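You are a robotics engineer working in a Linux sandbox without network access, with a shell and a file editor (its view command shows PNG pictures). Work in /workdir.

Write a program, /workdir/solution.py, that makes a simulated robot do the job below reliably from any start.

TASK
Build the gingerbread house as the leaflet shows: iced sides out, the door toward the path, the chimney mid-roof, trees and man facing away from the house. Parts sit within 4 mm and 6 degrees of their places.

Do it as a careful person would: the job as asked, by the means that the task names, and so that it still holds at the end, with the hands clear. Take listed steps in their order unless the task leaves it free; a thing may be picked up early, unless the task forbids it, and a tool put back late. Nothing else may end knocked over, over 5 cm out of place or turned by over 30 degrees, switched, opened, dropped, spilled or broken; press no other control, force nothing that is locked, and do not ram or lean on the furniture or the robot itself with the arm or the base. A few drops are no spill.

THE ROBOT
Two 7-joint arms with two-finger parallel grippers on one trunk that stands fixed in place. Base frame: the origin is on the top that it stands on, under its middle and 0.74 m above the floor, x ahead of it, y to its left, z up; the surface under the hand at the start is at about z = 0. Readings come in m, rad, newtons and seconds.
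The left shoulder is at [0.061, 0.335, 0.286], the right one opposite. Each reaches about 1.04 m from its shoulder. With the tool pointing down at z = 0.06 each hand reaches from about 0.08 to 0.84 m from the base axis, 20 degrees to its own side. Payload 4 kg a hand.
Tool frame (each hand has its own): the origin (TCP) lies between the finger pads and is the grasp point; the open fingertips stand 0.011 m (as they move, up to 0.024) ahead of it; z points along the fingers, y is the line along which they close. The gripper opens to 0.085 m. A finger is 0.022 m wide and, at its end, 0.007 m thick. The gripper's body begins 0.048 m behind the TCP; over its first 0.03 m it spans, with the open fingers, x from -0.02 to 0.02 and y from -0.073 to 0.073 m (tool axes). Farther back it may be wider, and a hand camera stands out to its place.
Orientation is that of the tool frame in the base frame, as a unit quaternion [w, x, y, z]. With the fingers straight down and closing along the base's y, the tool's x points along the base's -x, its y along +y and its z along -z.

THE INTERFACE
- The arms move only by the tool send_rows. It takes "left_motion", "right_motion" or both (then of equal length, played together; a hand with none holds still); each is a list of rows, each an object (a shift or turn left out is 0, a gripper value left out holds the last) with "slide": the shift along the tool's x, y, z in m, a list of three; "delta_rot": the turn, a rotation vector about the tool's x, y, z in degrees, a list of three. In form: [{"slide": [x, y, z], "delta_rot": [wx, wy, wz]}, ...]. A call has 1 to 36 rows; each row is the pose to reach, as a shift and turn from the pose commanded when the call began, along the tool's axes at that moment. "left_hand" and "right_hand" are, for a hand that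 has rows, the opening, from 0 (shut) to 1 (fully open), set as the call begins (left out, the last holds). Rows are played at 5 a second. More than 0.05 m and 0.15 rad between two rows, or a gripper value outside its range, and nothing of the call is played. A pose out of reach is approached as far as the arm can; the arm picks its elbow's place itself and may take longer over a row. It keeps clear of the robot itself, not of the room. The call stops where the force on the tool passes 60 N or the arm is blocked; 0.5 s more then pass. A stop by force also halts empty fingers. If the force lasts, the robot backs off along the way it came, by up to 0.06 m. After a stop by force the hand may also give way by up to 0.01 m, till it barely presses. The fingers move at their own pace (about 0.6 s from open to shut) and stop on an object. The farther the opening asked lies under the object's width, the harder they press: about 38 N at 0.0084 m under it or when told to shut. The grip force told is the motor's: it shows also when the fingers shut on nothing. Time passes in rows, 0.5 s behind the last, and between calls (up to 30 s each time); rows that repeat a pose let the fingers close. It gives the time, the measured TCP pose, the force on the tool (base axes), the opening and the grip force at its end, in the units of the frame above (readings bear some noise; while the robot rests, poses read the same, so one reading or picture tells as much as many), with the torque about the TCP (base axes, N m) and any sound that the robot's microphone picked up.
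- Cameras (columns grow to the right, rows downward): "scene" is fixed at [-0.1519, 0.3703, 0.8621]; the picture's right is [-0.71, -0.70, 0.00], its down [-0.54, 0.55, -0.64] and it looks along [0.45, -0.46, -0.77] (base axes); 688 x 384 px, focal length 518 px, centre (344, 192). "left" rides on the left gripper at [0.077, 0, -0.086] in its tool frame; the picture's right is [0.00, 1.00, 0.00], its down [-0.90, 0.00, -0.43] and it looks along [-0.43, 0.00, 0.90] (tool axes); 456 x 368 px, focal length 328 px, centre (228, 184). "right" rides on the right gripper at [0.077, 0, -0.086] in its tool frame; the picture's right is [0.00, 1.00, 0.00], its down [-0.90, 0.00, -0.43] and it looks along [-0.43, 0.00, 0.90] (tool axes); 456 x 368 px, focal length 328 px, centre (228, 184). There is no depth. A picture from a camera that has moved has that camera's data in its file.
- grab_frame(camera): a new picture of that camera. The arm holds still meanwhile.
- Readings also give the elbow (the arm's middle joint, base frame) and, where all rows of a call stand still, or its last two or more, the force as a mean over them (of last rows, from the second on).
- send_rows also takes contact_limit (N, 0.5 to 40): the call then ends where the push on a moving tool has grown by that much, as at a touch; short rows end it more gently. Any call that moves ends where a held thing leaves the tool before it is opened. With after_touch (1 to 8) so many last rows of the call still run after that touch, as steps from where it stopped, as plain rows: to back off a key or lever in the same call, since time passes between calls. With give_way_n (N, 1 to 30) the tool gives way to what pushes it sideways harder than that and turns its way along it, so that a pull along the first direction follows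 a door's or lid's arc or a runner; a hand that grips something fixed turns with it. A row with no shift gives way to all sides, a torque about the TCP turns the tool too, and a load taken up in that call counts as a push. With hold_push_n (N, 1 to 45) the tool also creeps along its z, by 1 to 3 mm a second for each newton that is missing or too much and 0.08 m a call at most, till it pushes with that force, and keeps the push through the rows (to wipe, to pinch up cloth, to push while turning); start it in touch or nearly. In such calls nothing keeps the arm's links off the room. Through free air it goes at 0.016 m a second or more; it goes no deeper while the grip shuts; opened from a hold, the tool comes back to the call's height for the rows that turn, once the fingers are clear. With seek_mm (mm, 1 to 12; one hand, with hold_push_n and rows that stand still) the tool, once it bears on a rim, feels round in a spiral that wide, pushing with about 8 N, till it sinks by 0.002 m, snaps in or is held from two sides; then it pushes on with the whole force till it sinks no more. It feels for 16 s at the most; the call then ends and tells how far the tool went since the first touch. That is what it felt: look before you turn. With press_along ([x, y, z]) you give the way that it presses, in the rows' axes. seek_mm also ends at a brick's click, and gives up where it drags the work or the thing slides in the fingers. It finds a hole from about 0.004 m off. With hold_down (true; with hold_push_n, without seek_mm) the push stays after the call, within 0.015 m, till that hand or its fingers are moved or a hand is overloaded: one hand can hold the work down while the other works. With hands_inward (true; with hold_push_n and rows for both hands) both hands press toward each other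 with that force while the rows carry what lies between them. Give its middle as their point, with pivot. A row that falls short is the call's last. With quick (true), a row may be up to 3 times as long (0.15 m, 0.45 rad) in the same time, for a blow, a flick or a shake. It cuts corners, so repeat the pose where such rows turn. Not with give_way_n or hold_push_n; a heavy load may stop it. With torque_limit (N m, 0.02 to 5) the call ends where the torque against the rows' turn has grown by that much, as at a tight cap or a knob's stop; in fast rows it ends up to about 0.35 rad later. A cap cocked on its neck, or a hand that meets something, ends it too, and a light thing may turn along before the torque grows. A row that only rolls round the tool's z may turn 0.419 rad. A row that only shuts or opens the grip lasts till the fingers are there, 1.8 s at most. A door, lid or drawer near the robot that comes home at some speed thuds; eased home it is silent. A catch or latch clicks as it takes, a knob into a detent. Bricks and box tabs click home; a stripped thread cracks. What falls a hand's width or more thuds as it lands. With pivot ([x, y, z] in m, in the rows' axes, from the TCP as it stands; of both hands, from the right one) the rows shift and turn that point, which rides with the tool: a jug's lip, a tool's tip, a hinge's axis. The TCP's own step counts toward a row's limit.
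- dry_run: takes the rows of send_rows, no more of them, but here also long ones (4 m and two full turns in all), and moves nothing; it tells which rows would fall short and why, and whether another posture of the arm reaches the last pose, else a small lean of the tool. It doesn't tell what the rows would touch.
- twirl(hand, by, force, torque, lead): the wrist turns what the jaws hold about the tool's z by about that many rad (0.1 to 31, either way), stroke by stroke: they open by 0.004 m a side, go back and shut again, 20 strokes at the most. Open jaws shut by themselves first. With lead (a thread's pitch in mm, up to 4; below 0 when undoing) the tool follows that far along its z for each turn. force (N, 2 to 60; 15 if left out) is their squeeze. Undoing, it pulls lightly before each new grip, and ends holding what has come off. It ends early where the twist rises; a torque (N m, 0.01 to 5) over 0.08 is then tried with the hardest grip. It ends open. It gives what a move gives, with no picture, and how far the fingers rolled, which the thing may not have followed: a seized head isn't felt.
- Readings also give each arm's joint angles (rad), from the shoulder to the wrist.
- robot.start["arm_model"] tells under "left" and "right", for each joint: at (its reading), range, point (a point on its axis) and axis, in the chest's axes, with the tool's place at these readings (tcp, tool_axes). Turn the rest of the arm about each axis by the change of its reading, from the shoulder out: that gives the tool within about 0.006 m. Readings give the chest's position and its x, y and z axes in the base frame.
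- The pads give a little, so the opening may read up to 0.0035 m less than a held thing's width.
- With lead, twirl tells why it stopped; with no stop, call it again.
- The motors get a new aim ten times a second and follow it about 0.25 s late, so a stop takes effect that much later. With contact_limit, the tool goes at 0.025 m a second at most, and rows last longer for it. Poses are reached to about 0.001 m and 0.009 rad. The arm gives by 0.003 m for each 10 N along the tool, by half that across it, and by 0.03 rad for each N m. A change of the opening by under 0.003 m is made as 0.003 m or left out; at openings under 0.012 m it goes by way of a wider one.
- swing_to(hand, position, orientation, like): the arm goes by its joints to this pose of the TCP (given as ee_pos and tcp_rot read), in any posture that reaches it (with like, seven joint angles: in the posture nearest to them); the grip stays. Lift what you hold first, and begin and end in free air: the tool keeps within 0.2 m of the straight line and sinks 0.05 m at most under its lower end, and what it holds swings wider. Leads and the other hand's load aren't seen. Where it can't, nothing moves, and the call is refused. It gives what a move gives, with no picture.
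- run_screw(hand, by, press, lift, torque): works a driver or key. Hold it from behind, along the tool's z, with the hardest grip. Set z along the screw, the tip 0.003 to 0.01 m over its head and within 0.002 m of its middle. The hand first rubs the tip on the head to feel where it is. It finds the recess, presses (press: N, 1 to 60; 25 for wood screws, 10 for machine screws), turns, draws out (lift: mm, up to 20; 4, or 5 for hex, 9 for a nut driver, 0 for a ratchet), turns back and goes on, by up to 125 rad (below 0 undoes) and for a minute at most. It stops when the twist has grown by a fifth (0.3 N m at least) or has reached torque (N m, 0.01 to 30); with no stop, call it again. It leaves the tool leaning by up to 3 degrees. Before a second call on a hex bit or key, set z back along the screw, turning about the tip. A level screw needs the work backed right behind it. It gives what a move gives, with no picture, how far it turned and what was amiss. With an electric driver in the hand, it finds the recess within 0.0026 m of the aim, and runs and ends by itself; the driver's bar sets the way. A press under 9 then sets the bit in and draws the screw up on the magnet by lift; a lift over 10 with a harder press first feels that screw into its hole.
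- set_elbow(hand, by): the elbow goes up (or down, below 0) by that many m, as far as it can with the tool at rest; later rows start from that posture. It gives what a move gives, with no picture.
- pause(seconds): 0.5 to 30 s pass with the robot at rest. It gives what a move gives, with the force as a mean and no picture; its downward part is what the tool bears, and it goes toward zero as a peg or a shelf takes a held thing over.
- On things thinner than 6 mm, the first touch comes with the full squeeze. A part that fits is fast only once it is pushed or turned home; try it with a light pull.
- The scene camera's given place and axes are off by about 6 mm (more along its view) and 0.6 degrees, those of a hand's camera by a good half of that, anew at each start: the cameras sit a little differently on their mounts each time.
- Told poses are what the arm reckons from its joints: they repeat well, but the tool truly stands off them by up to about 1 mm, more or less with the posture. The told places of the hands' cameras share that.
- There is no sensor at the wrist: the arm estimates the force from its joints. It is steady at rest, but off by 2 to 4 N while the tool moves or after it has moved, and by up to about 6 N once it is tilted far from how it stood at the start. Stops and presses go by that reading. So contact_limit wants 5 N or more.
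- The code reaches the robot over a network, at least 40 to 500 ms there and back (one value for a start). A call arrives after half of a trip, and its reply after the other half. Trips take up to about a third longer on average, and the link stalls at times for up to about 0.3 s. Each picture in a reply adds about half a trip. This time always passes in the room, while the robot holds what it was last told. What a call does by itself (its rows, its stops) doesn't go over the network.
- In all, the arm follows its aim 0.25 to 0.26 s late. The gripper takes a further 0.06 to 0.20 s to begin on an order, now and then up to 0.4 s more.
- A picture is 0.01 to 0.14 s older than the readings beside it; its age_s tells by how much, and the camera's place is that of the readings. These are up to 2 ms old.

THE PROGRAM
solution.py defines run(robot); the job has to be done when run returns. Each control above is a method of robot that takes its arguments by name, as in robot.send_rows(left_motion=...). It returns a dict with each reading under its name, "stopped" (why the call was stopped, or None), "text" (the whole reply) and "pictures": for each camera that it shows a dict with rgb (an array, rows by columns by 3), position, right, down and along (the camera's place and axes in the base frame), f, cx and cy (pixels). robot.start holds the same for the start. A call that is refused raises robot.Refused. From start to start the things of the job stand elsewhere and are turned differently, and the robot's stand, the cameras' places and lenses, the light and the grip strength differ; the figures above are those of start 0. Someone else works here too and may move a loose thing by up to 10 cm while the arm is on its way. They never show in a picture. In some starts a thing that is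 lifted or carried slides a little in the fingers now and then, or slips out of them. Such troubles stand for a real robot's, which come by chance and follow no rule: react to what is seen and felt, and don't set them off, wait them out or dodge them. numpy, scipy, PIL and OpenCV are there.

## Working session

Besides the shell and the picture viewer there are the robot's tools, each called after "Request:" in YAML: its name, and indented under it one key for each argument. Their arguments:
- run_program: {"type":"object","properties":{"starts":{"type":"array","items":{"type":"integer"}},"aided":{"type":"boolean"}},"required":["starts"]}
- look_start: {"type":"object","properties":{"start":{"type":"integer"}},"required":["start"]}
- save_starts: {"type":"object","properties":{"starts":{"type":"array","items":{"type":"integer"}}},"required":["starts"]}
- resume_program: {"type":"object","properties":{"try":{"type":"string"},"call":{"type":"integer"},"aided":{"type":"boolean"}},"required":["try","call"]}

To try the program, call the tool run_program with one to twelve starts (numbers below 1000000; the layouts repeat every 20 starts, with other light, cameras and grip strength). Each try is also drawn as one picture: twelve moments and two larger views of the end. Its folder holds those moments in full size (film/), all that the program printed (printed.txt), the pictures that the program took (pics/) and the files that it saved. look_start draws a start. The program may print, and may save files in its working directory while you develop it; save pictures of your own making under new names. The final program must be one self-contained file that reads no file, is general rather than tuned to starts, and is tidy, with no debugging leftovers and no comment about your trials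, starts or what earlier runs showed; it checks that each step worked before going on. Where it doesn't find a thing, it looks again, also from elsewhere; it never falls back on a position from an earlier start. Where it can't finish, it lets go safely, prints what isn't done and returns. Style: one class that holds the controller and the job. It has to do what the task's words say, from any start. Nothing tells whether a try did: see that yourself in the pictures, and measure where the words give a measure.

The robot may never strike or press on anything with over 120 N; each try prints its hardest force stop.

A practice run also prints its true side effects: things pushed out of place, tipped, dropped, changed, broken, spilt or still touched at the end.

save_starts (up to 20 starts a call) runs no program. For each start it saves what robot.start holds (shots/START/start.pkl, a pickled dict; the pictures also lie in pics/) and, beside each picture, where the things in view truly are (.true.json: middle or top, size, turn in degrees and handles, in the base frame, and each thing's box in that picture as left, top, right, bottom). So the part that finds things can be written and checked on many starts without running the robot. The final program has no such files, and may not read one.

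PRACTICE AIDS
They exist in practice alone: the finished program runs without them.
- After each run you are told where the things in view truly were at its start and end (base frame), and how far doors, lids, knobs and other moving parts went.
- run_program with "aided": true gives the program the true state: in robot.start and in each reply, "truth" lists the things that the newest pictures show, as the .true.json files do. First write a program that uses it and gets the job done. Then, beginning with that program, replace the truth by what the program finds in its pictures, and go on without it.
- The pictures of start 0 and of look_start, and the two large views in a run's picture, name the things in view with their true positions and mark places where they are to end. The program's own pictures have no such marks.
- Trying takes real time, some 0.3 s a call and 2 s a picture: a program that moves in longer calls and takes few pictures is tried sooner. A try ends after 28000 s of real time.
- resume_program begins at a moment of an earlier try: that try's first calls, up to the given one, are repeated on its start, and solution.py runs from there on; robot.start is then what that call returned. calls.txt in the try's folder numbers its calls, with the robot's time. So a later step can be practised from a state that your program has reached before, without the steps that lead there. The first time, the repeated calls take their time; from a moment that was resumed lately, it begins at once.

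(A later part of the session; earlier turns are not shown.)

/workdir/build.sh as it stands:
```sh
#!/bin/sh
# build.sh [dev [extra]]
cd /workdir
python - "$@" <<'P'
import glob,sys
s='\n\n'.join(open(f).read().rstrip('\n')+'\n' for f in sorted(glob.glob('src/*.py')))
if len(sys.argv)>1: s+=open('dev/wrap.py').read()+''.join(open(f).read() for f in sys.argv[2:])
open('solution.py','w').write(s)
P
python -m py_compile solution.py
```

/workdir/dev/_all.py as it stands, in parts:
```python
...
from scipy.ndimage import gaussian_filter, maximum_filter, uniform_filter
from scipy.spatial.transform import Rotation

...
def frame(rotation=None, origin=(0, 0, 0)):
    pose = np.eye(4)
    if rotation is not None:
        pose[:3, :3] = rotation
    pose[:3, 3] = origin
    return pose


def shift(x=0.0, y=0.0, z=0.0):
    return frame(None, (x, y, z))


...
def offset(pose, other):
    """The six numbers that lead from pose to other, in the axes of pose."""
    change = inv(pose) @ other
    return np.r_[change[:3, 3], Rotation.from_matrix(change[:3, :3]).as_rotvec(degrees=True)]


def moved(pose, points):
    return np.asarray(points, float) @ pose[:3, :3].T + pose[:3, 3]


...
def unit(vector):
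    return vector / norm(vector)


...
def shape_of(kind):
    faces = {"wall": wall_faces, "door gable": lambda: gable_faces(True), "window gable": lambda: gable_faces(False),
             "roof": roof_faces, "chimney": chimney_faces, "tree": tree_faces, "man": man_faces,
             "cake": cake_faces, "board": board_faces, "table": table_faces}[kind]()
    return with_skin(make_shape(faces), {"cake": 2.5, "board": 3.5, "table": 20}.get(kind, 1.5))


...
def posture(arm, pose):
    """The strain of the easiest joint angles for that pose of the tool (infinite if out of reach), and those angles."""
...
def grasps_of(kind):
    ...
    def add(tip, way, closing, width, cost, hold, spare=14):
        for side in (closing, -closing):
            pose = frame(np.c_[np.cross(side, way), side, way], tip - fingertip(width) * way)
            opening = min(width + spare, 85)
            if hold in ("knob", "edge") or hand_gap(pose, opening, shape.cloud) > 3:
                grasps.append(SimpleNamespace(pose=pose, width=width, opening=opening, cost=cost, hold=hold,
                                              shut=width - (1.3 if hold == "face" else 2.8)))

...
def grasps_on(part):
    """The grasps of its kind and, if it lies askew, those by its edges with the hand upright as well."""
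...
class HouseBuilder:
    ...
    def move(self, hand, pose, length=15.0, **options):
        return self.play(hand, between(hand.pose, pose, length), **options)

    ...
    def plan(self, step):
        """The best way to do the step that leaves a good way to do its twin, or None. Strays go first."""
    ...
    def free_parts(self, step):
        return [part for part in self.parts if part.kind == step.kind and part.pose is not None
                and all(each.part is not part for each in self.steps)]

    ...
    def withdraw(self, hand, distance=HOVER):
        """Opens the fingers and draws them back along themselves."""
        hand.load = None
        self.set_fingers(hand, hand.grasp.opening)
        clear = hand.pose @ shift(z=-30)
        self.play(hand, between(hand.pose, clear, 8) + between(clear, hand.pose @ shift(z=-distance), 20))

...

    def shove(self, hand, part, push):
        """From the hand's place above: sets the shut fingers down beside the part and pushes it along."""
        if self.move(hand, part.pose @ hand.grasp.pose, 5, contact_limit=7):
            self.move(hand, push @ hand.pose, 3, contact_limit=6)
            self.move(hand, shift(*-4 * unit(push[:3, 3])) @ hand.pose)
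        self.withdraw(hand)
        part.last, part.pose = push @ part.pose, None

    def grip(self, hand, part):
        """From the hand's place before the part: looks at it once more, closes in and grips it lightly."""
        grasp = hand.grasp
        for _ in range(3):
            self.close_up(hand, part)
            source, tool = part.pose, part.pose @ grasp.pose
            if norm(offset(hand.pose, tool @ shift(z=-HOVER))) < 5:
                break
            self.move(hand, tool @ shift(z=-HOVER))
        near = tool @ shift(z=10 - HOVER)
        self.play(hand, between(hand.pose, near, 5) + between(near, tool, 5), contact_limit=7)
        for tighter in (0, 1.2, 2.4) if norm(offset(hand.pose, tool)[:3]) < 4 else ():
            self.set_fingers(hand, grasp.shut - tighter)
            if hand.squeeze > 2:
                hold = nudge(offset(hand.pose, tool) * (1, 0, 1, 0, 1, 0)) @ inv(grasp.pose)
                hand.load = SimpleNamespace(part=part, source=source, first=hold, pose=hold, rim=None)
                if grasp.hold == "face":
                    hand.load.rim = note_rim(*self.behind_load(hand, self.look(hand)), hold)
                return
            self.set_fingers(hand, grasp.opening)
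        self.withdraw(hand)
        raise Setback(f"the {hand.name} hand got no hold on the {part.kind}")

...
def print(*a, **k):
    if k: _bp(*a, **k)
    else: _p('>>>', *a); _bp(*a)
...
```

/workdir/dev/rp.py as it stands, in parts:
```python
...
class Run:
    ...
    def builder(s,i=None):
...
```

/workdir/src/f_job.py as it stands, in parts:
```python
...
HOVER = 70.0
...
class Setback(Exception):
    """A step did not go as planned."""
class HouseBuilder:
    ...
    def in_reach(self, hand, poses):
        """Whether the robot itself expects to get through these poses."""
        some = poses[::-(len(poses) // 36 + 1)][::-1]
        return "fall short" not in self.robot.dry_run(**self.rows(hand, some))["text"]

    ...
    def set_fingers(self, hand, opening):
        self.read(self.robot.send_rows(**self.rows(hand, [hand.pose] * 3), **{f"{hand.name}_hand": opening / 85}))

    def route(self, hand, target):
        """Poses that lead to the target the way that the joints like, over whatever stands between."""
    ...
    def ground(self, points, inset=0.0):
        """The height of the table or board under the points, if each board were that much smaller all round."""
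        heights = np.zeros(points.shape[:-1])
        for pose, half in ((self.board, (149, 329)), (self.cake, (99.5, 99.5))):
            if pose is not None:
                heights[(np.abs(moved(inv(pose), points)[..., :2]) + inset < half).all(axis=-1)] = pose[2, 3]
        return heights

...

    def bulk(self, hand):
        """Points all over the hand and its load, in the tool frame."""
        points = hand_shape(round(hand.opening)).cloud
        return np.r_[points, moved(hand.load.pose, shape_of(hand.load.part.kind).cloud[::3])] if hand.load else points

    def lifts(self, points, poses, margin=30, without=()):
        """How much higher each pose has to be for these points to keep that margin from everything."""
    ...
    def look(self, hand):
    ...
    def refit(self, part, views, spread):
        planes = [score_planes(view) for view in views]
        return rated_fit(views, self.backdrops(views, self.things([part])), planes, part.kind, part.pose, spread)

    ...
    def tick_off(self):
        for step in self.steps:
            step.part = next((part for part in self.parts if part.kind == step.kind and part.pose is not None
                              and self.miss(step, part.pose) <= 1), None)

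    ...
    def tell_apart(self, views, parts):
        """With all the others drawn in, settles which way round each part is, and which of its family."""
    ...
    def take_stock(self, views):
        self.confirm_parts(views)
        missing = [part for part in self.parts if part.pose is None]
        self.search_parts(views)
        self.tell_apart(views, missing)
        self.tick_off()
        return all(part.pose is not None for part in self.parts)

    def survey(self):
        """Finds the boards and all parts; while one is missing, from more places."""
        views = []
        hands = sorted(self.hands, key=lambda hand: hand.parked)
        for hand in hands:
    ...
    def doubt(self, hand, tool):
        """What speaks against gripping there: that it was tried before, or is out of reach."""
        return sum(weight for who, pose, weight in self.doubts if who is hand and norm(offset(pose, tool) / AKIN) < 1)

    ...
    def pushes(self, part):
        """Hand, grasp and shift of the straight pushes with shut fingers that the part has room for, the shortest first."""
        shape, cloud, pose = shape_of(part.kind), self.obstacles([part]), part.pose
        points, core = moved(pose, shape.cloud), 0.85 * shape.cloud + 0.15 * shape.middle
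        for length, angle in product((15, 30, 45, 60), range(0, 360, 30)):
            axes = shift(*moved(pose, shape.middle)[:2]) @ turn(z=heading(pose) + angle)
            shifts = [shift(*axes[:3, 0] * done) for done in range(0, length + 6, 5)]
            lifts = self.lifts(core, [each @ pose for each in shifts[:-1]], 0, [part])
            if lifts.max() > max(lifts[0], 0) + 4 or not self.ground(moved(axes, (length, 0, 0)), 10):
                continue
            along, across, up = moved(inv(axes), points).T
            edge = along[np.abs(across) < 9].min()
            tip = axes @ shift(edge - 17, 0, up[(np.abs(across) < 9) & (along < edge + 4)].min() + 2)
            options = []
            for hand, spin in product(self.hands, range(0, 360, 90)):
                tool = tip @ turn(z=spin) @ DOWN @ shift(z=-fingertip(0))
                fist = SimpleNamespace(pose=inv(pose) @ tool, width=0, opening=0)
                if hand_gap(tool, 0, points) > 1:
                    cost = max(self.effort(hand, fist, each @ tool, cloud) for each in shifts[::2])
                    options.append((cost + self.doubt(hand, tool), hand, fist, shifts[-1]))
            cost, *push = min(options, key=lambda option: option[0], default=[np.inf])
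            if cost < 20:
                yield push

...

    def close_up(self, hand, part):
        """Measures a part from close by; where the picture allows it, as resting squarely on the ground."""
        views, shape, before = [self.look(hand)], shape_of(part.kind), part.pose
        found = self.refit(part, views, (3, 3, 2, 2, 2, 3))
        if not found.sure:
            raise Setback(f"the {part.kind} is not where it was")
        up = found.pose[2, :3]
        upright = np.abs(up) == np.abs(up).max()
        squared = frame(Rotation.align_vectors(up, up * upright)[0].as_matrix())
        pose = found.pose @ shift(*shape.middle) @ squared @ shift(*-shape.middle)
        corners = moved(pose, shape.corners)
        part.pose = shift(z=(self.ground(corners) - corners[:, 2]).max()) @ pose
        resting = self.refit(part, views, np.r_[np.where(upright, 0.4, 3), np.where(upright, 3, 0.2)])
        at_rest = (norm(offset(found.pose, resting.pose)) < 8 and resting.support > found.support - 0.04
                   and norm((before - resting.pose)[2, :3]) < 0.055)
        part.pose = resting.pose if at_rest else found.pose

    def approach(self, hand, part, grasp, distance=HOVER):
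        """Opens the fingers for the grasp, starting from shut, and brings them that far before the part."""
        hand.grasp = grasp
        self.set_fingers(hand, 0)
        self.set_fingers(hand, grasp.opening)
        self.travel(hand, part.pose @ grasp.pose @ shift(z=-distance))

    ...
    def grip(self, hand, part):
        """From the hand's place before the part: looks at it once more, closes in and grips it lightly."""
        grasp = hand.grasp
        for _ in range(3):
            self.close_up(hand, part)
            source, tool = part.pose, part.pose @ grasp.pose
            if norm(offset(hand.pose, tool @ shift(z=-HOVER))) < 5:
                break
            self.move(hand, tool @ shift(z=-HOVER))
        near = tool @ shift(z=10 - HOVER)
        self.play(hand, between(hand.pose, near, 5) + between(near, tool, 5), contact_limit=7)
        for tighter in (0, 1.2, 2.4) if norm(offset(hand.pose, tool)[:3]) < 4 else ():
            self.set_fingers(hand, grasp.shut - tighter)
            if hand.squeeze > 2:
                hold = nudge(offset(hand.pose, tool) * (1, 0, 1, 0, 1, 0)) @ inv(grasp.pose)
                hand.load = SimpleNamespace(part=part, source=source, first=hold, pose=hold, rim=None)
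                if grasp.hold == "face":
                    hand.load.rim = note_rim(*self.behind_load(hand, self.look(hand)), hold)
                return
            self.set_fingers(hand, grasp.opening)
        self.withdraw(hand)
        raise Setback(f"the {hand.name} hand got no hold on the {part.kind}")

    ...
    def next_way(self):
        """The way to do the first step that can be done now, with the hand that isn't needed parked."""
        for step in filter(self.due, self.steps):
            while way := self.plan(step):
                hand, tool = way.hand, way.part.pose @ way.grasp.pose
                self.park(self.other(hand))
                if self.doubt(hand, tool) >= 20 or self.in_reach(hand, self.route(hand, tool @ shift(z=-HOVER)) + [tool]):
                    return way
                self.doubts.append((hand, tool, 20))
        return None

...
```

```bash
cd /workdir && cat > e1.py <<'P'
from dev.ed import *
sub(E, '''shut=width - (1.3 if hold == "face" else 2.8)))''', '''shut=width - {"face": 1.3, "edge": 3.5}.get(hold, 2.8)))''')
sub(F, '''        for tighter in (0, 1.2, 2.4) if norm(offset(hand.pose, tool)[:3]) < 4 else ():
            self.set_fingers(hand, grasp.shut - tighter)
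            if hand.squeeze > 2:''', '''        for tighter in (0, 0.9, 1.8, 2.7) if norm(offset(hand.pose, tool)[:3]) < 4 else ():
            self.set_fingers(hand, grasp.shut - tighter)
            if hand.squeeze > (4.3 if grasp.hold == "edge" else 2):''')
cut(F, '''    def close_up(self, hand, part):''', '''    def approach(''', '''    def close_up(self, hand, part):
        """Measures a part from close by; where the picture allows it, as resting squarely on the ground."""
        views, before = [self.look(hand)], part.pose
        found = self.refit(part, views, (3, 3, 2, 2, 2, 3))
        if not found.sure:
            raise Setback(f"the {part.kind} is not where it was")
        part.pose = self.squared(part.kind, found.pose)
        upright = np.abs(part.pose[2, :3]) > 0.5
        resting = self.refit(part, views, np.r_[np.where(upright, 0.4, 3), np.where(upright, 3, 0.2)])
        at_rest = (norm(offset(found.pose, resting.pose)) < 8 and resting.support > found.support - 0.04
                   and norm((before - resting.pose)[2, :3]) < 0.055)
        part.pose = resting.pose if at_rest else found.pose

''')
sub(F, '''    def bulk(self, hand):''', '''    def squared(self, kind, pose):
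        """The nearest pose in which such a part rests squarely on the ground."""
        shape, up = shape_of(kind), pose[2, :3]
        tilt = Rotation.align_vectors(up, up * (np.abs(up) == np.abs(up).max()))[0]
        pose = pose @ shift(*shape.middle) @ frame(tilt.as_matrix()) @ shift(*-shape.middle)
        corners = moved(pose, shape.corners)
        return shift(z=(self.ground(corners) - corners[:, 2]).max()) @ pose

    def bulk(self, hand):''')
sub(F, '''        self.tell_apart(views, missing)
        self.tick_off()
''', '''        self.tell_apart(views, missing)
        self.tick_off()
        for part in self.parts:
            if part.pose is not None and abs(part.pose[2, 2]) < 0.1:
                resting, middle = self.squared(part.kind, part.pose), shift(*shape_of(part.kind).middle)
                if norm(offset(part.pose @ middle, resting @ middle)) < 5:
                    part.pose = resting
''')
sub(F, '''        points, core = moved(pose, shape.cloud), 0.85 * shape.cloud + 0.15 * shape.middle
''', '''        points, core = moved(pose, shape.cloud), KDTree(shape.skin - 2.5 * shape.skin_normals)
''')
sub(F, '''            lifts = self.lifts(core, [each @ pose for each in shifts[:-1]], 0, [part])
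            if lifts.max() > max(lifts[0], 0) + 4 or not self.ground(moved(axes, (length, 0, 0)), 10):
                continue
''', '''            lifts = self.lifts(core.data[::5], [each @ pose for each in shifts[:-1]], 0, [part])
            overlaps = [(core.query(moved(inv(each @ pose), cloud), distance_upper_bound=2)[0] < 2).sum() for each in shifts]
            if (lifts.max() > max(lifts[0], 0) + 4 or max(overlaps[:-1]) > overlaps[0] + 3
                    or not self.ground(moved(axes, (length, 0, 0)), 10)):
                continue
''')
sub(A, '''from scipy.spatial.transform''', '''from scipy.spatial import KDTree
from scipy.spatial.transform''')
sub(F, '''                if self.doubt(hand, tool) >= 20 or self.in_reach(hand, self.route(hand, tool @ shift(z=-HOVER)) + [tool]):
                    return way
''', '''                poses = self.route(hand, tool @ shift(z=-HOVER)) + [tool, shift(z=40) @ tool]
                if self.doubt(hand, tool) >= 20 or self.in_reach(hand, poses):
                    return way
''')
P
./py e1.py && grep -n "edge - 17" -B8 -A12 src/f_job.py | head -60; cat dev/t35.py | head -30; cat dev/rp.py
```

```text
450-            shifts = [shift(*axes[:3, 0] * done) for done in range(0, length + 6, 5)]
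451-            lifts = self.lifts(core.data[::5], [each @ pose for each in shifts[:-1]], 0, [part])
452-            overlaps = [(core.query(moved(inv(each @ pose), cloud), distance_upper_bound=2)[0] < 2).sum() for each in shifts]
453-            if (lifts.max() > max(lifts[0], 0) + 4 or max(overlaps[:-1]) > overlaps[0] + 3
454-                    or not self.ground(moved(axes, (length, 0, 0)), 10)):
455-                continue
456-            along, across, up = moved(inv(axes), points).T
457-            edge = along[np.abs(across) < 9].min()
458:            tip = axes @ shift(edge - 17, 0, up[(np.abs(across) < 9) & (along < edge + 4)].min() + 2)
459-            options = []
460-            for hand, spin in product(self.hands, range(0, 360, 90)):
461-                tool = tip @ turn(z=spin) @ DOWN @ shift(z=-fingertip(0))
462-                fist = SimpleNamespace(pose=inv(pose) @ tool, width=0, opening=0)
463-                if hand_gap(tool, 0, points) > 1:
464-                    cost = max(self.effort(hand, fist, each @ tool, cloud) for each in shifts[::2])
465-                    options.append((cost + self.doubt(hand, tool), hand, fist, shifts[-1]))
466-            cost, *push = min(options, key=lambda option: option[0], default=[np.inf])
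467-            if cost < 20:
468-                yield push
469-
470-    def way_to_free(self, step, part):
from dev.rp import *
_bf=best_fit
def best_fit_(v,b,p,kind,g):
    f=_bf(v,b,p,kind,g)
    print('     %s %s sup %.2f share %.2f len %d merit %d'%(kind,six(f.pose),f.support,f.share,f.length,f.merit),f.sure)
    return f
HouseBuilder.search_parts.__globals__['best_fit']=best_fit_
R=Run(sys.argv[1]); a,z=map(int,sys.argv[2].split('-')); views=[R.view(i) for i in range(a,z+1)]; b=R.builder(z)
for p in b.parts:
    if p.kind in sys.argv[3:]: p.pose=None
b.tick_off(); t0=time.time(); b.take_stock(views); print('%.0f s'%(time.time()-t0))
for p in b.parts: print(p.kind,six(p.pose))
print([(t['name'],t['centre'],t.get('yaw'),t.get('tilt')) for i in range(a,z+1) for t in R.L[i]['truth'] or [] if t['name'].split()[-1] in sys.argv[3:]][:2])
from dev.lib import *
from PIL import Image
import json
class Run:
    def __init__(s,name):
        s.d=f'/workdir/runs/{name}'; s.L=pickle.load(open(s.d+'/looks.pkl','rb'))
        s.files=sorted([f for f in glob.glob(s.d+'/pics/*.png') if not f.split('/')[-1].startswith('000_')],key=lambda f:int(f.split('/')[-1].split('_')[0]))
        assert len(s.files)==len(s.L),(len(s.files),len(s.L))
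        s.mount={};s.tint={}
        for l in s.L:
            if l['tint'] is not None: s.mount[l['cam']]=l['mount']; s.tint[l['cam']]=l['tint']
    def view(s,i,mount=None):
        l=s.L[i]; raw=np.array(Image.open(s.files[i]).convert('RGB')); w=white_of(raw); c=l['cam']
        rgb=(raw/(s.tint[c]*w.mean())).astype(np.float32)
        return SimpleNamespace(pose=l['tool']@CAMERA@(s.mount[c] if mount is None else mount),tool=l['tool'],focal=327.9,rgb=rgb,shares=colour_shares(rgb),centre=np.array([227.5,183.5]),tint=w/w.mean(),raw=raw,
            hands=[(hand_shape(round(o)),P) for o,P in l['hands']],opening=l['hands'][c=='right'][0],cam=c)
    def builder(s,i=None):
        start=pickle.load(open('/workdir/shots/0/start.pkl','rb')); b=HouseBuilder(SimpleNamespace(start=start))
        if i is not None:
            for k,P in s.L[i]['things']:
                if k=='table': continue
                if k in BOARDS: setattr(b,k,P)
                else: next(p for p in b.parts if p.kind==k and p.pose is None).pose=P
            if b.cake is not None: b.tick_off()
        return b
    def truth(s,idx): return truths([dict(truth=s.L[i]['truth']) for i in idx])
def six(P): return None if P is None else offset(np.eye(4),P)
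def bgr(v): return v.raw[...,::-1].copy()
```

```bash
cd /workdir && cat > e2.py <<'P'
from dev.ed import *
cut(F, '''            shifts = [shift(*axes[:3, 0] * done)''', '''            along, across, up = moved(inv(axes)''', '''            shifts = [shift(*axes[:3, 0] * done) for done in range(0, length + 1, 5)]
            lifts = self.lifts(core.data[::5], [each @ pose for each in shifts], 0, [part])
            overlaps = [(core.query(moved(inv(each @ pose), cloud), distance_upper_bound=2)[0] < 2).sum() for each in shifts]
            on_board = self.ground(moved(axes, (length, 0, 0)), 10)
            if lifts.max() > max(lifts[0], 0) + 4 or max(overlaps) > overlaps[0] + 3 or not on_board:
                continue
''')
sub(F, "for each in shifts[::2])", "for each in shifts[::3])")
cut(F, '''    def shove(''', '''    def grip(''', '''    def shove(self, hand, part, push):
        """From the hand's place above: sets the shut fingers down 8 mm from the part and pushes it along."""
        way = unit(push[:3, 3])
        if self.move(hand, part.pose @ hand.grasp.pose, 5, contact_limit=7):
            self.move(hand, shift(*8 * way) @ push @ hand.pose, 3, contact_limit=6)
            self.move(hand, shift(*-4 * way) @ hand.pose)
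        self.withdraw(hand)
        part.last, part.pose = push @ part.pose, None

''')
P
./py e2.py && ./build.sh dev && cat > t1.py <<'P'
from dev.why import *
import time
for run,kind in (('021_start101','man'),('023_start106','window gable')):
    R=Run(run); n=len(R.L)
    idx=[i for i in range(n-1) if R.L[i]['by']=='look_at' and R.L[i+1]['by']!='look_at']
    for i in idx[:40:3]+[n-1]:
        b=R.builder(i)
        st=next((s for s in b.steps if s.kind==kind and not s.part),None)
        if st is None or not b.free_parts(st): continue
        p=b.free_parts(st)[0]
        if abs(p.pose[2,2])>0.5: continue
        r=b.squared(kind,p.pose); m=shift(*shape_of(kind).middle)
        d=norm(offset(p.pose@m,r@m))
        if d<5: p.pose=r
        t=time.time(); w=b.plan(st)
        print(run,i,six(p.pose),'snap %.1f'%d, None if w is None else (w.hand.name,six(w.grasp.pose),w.two_hands,None if w.push is None else w.push[:3,3]),'%.0f s'%(time.time()-t))
P
timeout 560 ./py t1.py
```

```text
021_start101 36 [ 113.4 -124.1    4.1   89.3   12.9   12.9] snap 3.6 None 2 s
021_start101 92 [ 113.4 -123.9    4.1   89.3   13.    13. ] snap 4.0 None 1 s
023_start106 77 [376.2 105.8  23.6  65.8 -69.8 -62.9] snap 6.4 None 3 s
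023_start106 113 [376.4 105.2  23.4  66.4 -69.6 -63.8] snap 5.7 None 3 s
```

```bash
cd /workdir && cat > t1.py <<'P'
from dev.why import *
R=Run('021_start101'); b=R.builder(92)
st=next(s for s in b.steps if s.kind=='man'); p=b.free_parts(st)[0]; p.pose=b.squared('man',p.pose)
print(six(b.board), six(b.cake))
why(b,'man',-3)
for g in grasps_on(p):
    tool=p.pose@g.pose
    if tool[2,2]<-0.9: print(six(tool),g.width,[round(posture(h.arm,tool)[0],1) for h in b.hands],[round(posture(h.arm,shift(z=40)@tool@shift(z=-70))[0],1) for h in b.hands])
P
timeout 560 ./py t1.py | cut -c1-200 | head -70
```

```text
[303.6  26.5  12.    0.    0.   -3.3] [299.4  27.3  22.   -0.   -0.  -93.5]
man [ 113.4 -123.9    4.1   89.3   13.    13. ]
   edge [  0.   16.8   6.   69.3  69.3 -69.3] w 28 42 floor -2.9 gaps [-2.7 11.7 25.   6.7  1.4] eff [inf, inf] []
   edge [  0.   22.3   6.   69.3  69.3 -69.3] w 28 42 floor 2.6 gaps [-1.  17.  25.  12.2  1.6] eff [inf, inf] []
   edge [  0.   16.8   6.   69.3  69.3 -69.3] w 28 35 floor -2.9 gaps [-0.6 10.8 25.   5.8  1.4] eff [inf, inf] []
   edge [  0.   22.3   6.   69.3  69.3 -69.3] w 28 35 floor 2.6 gaps [ 0.1 16.3 25.  11.3  1.6] eff [inf, inf] []
   edge [  0.   24.1   6.   69.3  69.3 -69.3] w 28 42 floor 4.4 gaps [ 0.1 18.  25.  14.   2. ] eff [inf, inf] []
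   edge [  0.   24.1   6.   69.3  69.3 -69.3] w 28 35 floor 4.4 gaps [ 0.8 18.1 25.  13.1  2. ] eff [inf, inf] []
[ 115.1 -129.7   20.9 -107.7 -144.3   -0. ] 28 [np.float64(0.1), np.float64(inf)] [np.float64(0.1), np.float64(1.7)]
[ 115.1 -129.7   20.9 -144.3  107.7    0. ] 28 [np.float64(0.0), np.float64(inf)] [np.float64(0.0), np.float64(1.7)]
[ 123.8 -159.    19.8 -107.7 -144.3   -0. ] 38.8 [np.float64(0.1), np.float64(inf)] [np.float64(0.1), np.float64(inf)]
[ 123.8 -159.    19.8 -144.3  107.7    0. ] 38.8 [np.float64(0.0), np.float64(inf)] [np.float64(0.0), np.float64(inf)]
[ 122.  -152.7   15.8 -178.1  -25.9   -0. ] 60 [np.float64(0.0), np.float64(inf)] [np.float64(0.0), np.float64(inf)]
[ 122.  -152.7   15.8  -25.9  178.1    0. ] 60 [np.float64(0.0), np.float64(inf)] [np.float64(0.0), np.float64(inf)]
[ 115.1 -129.7   26.4 -107.7 -144.3   -0. ] 28 [np.float64(0.1), np.float64(inf)] [np.float64(0.1), np.float64(1.6)]
[ 115.1 -129.7   26.4 -144.3  107.7    0. ] 28 [np.float64(0.0), np.float64(inf)] [np.float64(0.0), np.float64(1.6)]
[ 123.8 -159.    25.3 -107.7 -144.3   -0. ] 38.8 [np.float64(0.1), np.float64(inf)] [np.float64(0.1), np.float64(inf)]
[ 123.8 -159.    25.3 -144.3  107.7    0. ] 38.8 [np.float64(0.0), np.float64(inf)] [np.float64(0.0), np.float64(inf)]
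[ 122.  -152.7   21.3 -178.1  -25.9   -0. ] 60 [np.float64(0.0), np.float64(inf)] [np.float64(0.0), np.float64(inf)]
[ 122.  -152.7   21.3  -25.9  178.1    0. ] 60 [np.float64(0.0), np.float64(inf)] [np.float64(0.0), np.float64(inf)]
[ 115.1 -129.7   20.9 -107.7 -144.3   -0. ] 28 [np.float64(0.1), np.float64(inf)] [np.float64(0.1), np.float64(1.7)]
[ 115.1 -129.7   20.9 -144.3  107.7    0. ] 28 [np.float64(0.0), np.float64(inf)] [np.float64(0.0), np.float64(1.7)]
[ 123.8 -159.    19.8 -107.7 -144.3   -0. ] 38.8 [np.float64(0.1), np.float64(inf)] [np.float64(0.1), np.float64(inf)]
[ 123.8 -159.    19.8 -144.3  107.7    0. ] 38.8 [np.float64(0.0), np.float64(inf)] [np.float64(0.0), np.float64(inf)]
[ 122.  -152.7   15.8 -178.1  -25.9   -0. ] 60 [np.float64(0.0), np.float64(inf)] [np.float64(0.0), np.float64(inf)]
[ 122.  -152.7   15.8  -25.9  178.1    0. ] 60 [np.float64(0.0), np.float64(inf)] [np.float64(0.0), np.float64(inf)]
[ 115.1 -129.7   26.4 -107.7 -144.3   -0. ] 28 [np.float64(0.1), np.float64(inf)] [np.float64(0.1), np.float64(1.6)]
[ 115.1 -129.7   26.4 -144.3  107.7    0. ] 28 [np.float64(0.0), np.float64(inf)] [np.float64(0.0), np.float64(1.6)]
[ 123.8 -159.    25.3 -107.7 -144.3   -0. ] 38.8 [np.float64(0.1), np.float64(inf)] [np.float64(0.1), np.float64(inf)]
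[ 123.8 -159.    25.3 -144.3  107.7    0. ] 38.8 [np.float64(0.0), np.float64(inf)] [np.float64(0.0), np.float64(inf)]
[ 122.  -152.7   21.3 -178.1  -25.9   -0. ] 60 [np.float64(0.0), np.float64(inf)] [np.float64(0.0), np.float64(inf)]
[ 122.  -152.7   21.3  -25.9  178.1    0. ] 60 [np.float64(0.0), np.float64(inf)] [np.float64(0.0), np.float64(inf)]
[ 115.1 -129.7   28.2 -107.7 -144.3   -0. ] 28 [np.float64(0.1), np.float64(inf)] [np.float64(0.1), np.float64(1.6)]
[ 115.1 -129.7   28.2 -144.3  107.7    0. ] 28 [np.float64(0.0), np.float64(inf)] [np.float64(0.0), np.float64(1.6)]
[ 123.8 -159.    27.1 -107.7 -144.3   -0. ] 38.8 [np.float64(0.1), np.float64(inf)] [np.float64(0.1), np.float64(inf)]
[ 123.8 -159.    27.1 -144.3  107.7    0. ] 38.8 [np.float64(0.0), np.float64(inf)] [np.float64(0.0), np.float64(inf)]
[ 122.  -152.7   23.1 -178.1  -25.9   -0. ] 60 [np.float64(0.0), np.float64(inf)] [np.float64(0.0), np.float64(inf)]
[ 122.  -152.7   23.1  -25.9  178.1    0. ] 60 [np.float64(0.0), np.float64(inf)] [np.float64(0.0), np.float64(inf)]
[ 115.1 -129.7   28.2 -107.7 -144.3   -0. ] 28 [np.float64(0.1), np.float64(inf)] [np.float64(0.1), np.float64(1.6)]
[ 115.1 -129.7   28.2 -144.3  107.7    0. ] 28 [np.float64(0.0), np.float64(inf)] [np.float64(0.0), np.float64(1.6)]
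[ 123.8 -159.    27.1 -107.7 -144.3   -0. ] 38.8 [np.float64(0.1), np.float64(inf)] [np.float64(0.1), np.float64(inf)]
[ 123.8 -159.    27.1 -144.3  107.7    0. ] 38.8 [np.float64(0.0), np.float64(inf)] [np.float64(0.0), np.float64(inf)]
[ 122.  -152.7   23.1 -178.1  -25.9   -0. ] 60 [np.float64(0.0), np.float64(inf)] [np.float64(0.0), np.float64(inf)]
[ 122.  -152.7   23.1  -25.9  178.1    0. ] 60 [np.float64(0.0), np.float64(inf)] [np.float64(0.0), np.float64(inf)]
```

```bash
cd /workdir && cat > e3.py <<'P'
from dev.ed import *
sub(F, '''            on_board = self.ground(moved(axes, (length, 0, 0)), 10)
            if lifts.max() > max(lifts[0], 0) + 4 or max(overlaps) > overlaps[0] + 3 or not on_board:
''', '''            off_board = self.ground(axes[:3, 3]) and not self.ground(moved(axes, (length, 0, 0)), 10)
            if lifts.max() > max(lifts[0], 0) + 4 or max(overlaps) > overlaps[0] + 3 or off_board:
''')
P
./py e3.py && ./build.sh dev && cat > t1.py <<'P'
from dev.why import *
import time
for run,kind,i in (('021_start101','man',92),('023_start106','window gable',25),('023_start106','window gable',50),('023_start106','window gable',77)):
    R=Run(run); b=R.builder(i)
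    st=next(s for s in b.steps if s.kind==kind and not s.part)
    if not b.free_parts(st): continue
    p=b.free_parts(st)[0]
    if kind=='man': p.pose=b.squared(kind,p.pose)
    t=time.time(); w=b.plan(st)
    print(run,i,six(p.pose), None if w is None else (w.hand.name,six(w.grasp.pose),w.two_hands,None if w.push is None else w.push[:3,3]),'%.0f s'%(time.time()-t))
P
timeout 560 ./py t1.py | cut -c1-200; python dev/fake.py | tail -3
```

```text
021_start101 92 [ 113.4 -123.9    4.1   89.3   13.    13. ] None 4 s
023_start106 25 [378.1 107.7  27.8  68.  -69.6 -57.8] ('right', array([-49. ,  15.2,  33.8,  90. ,   0. ,   0. ]), True, None) 3 s
023_start106 50 [376.1 105.7  23.7  65.9 -69.9 -62.8] None 3 s
023_start106 77 [376.2 105.8  23.6  65.8 -69.8 -62.9] None 2 s
The gingerbread house is built.
```

```bash
cd /workdir && printf '\nSETBACKS = 16\n' > dev/ex18.py && ./build.sh dev dev/ex18.py
```

```text
(no output)
```

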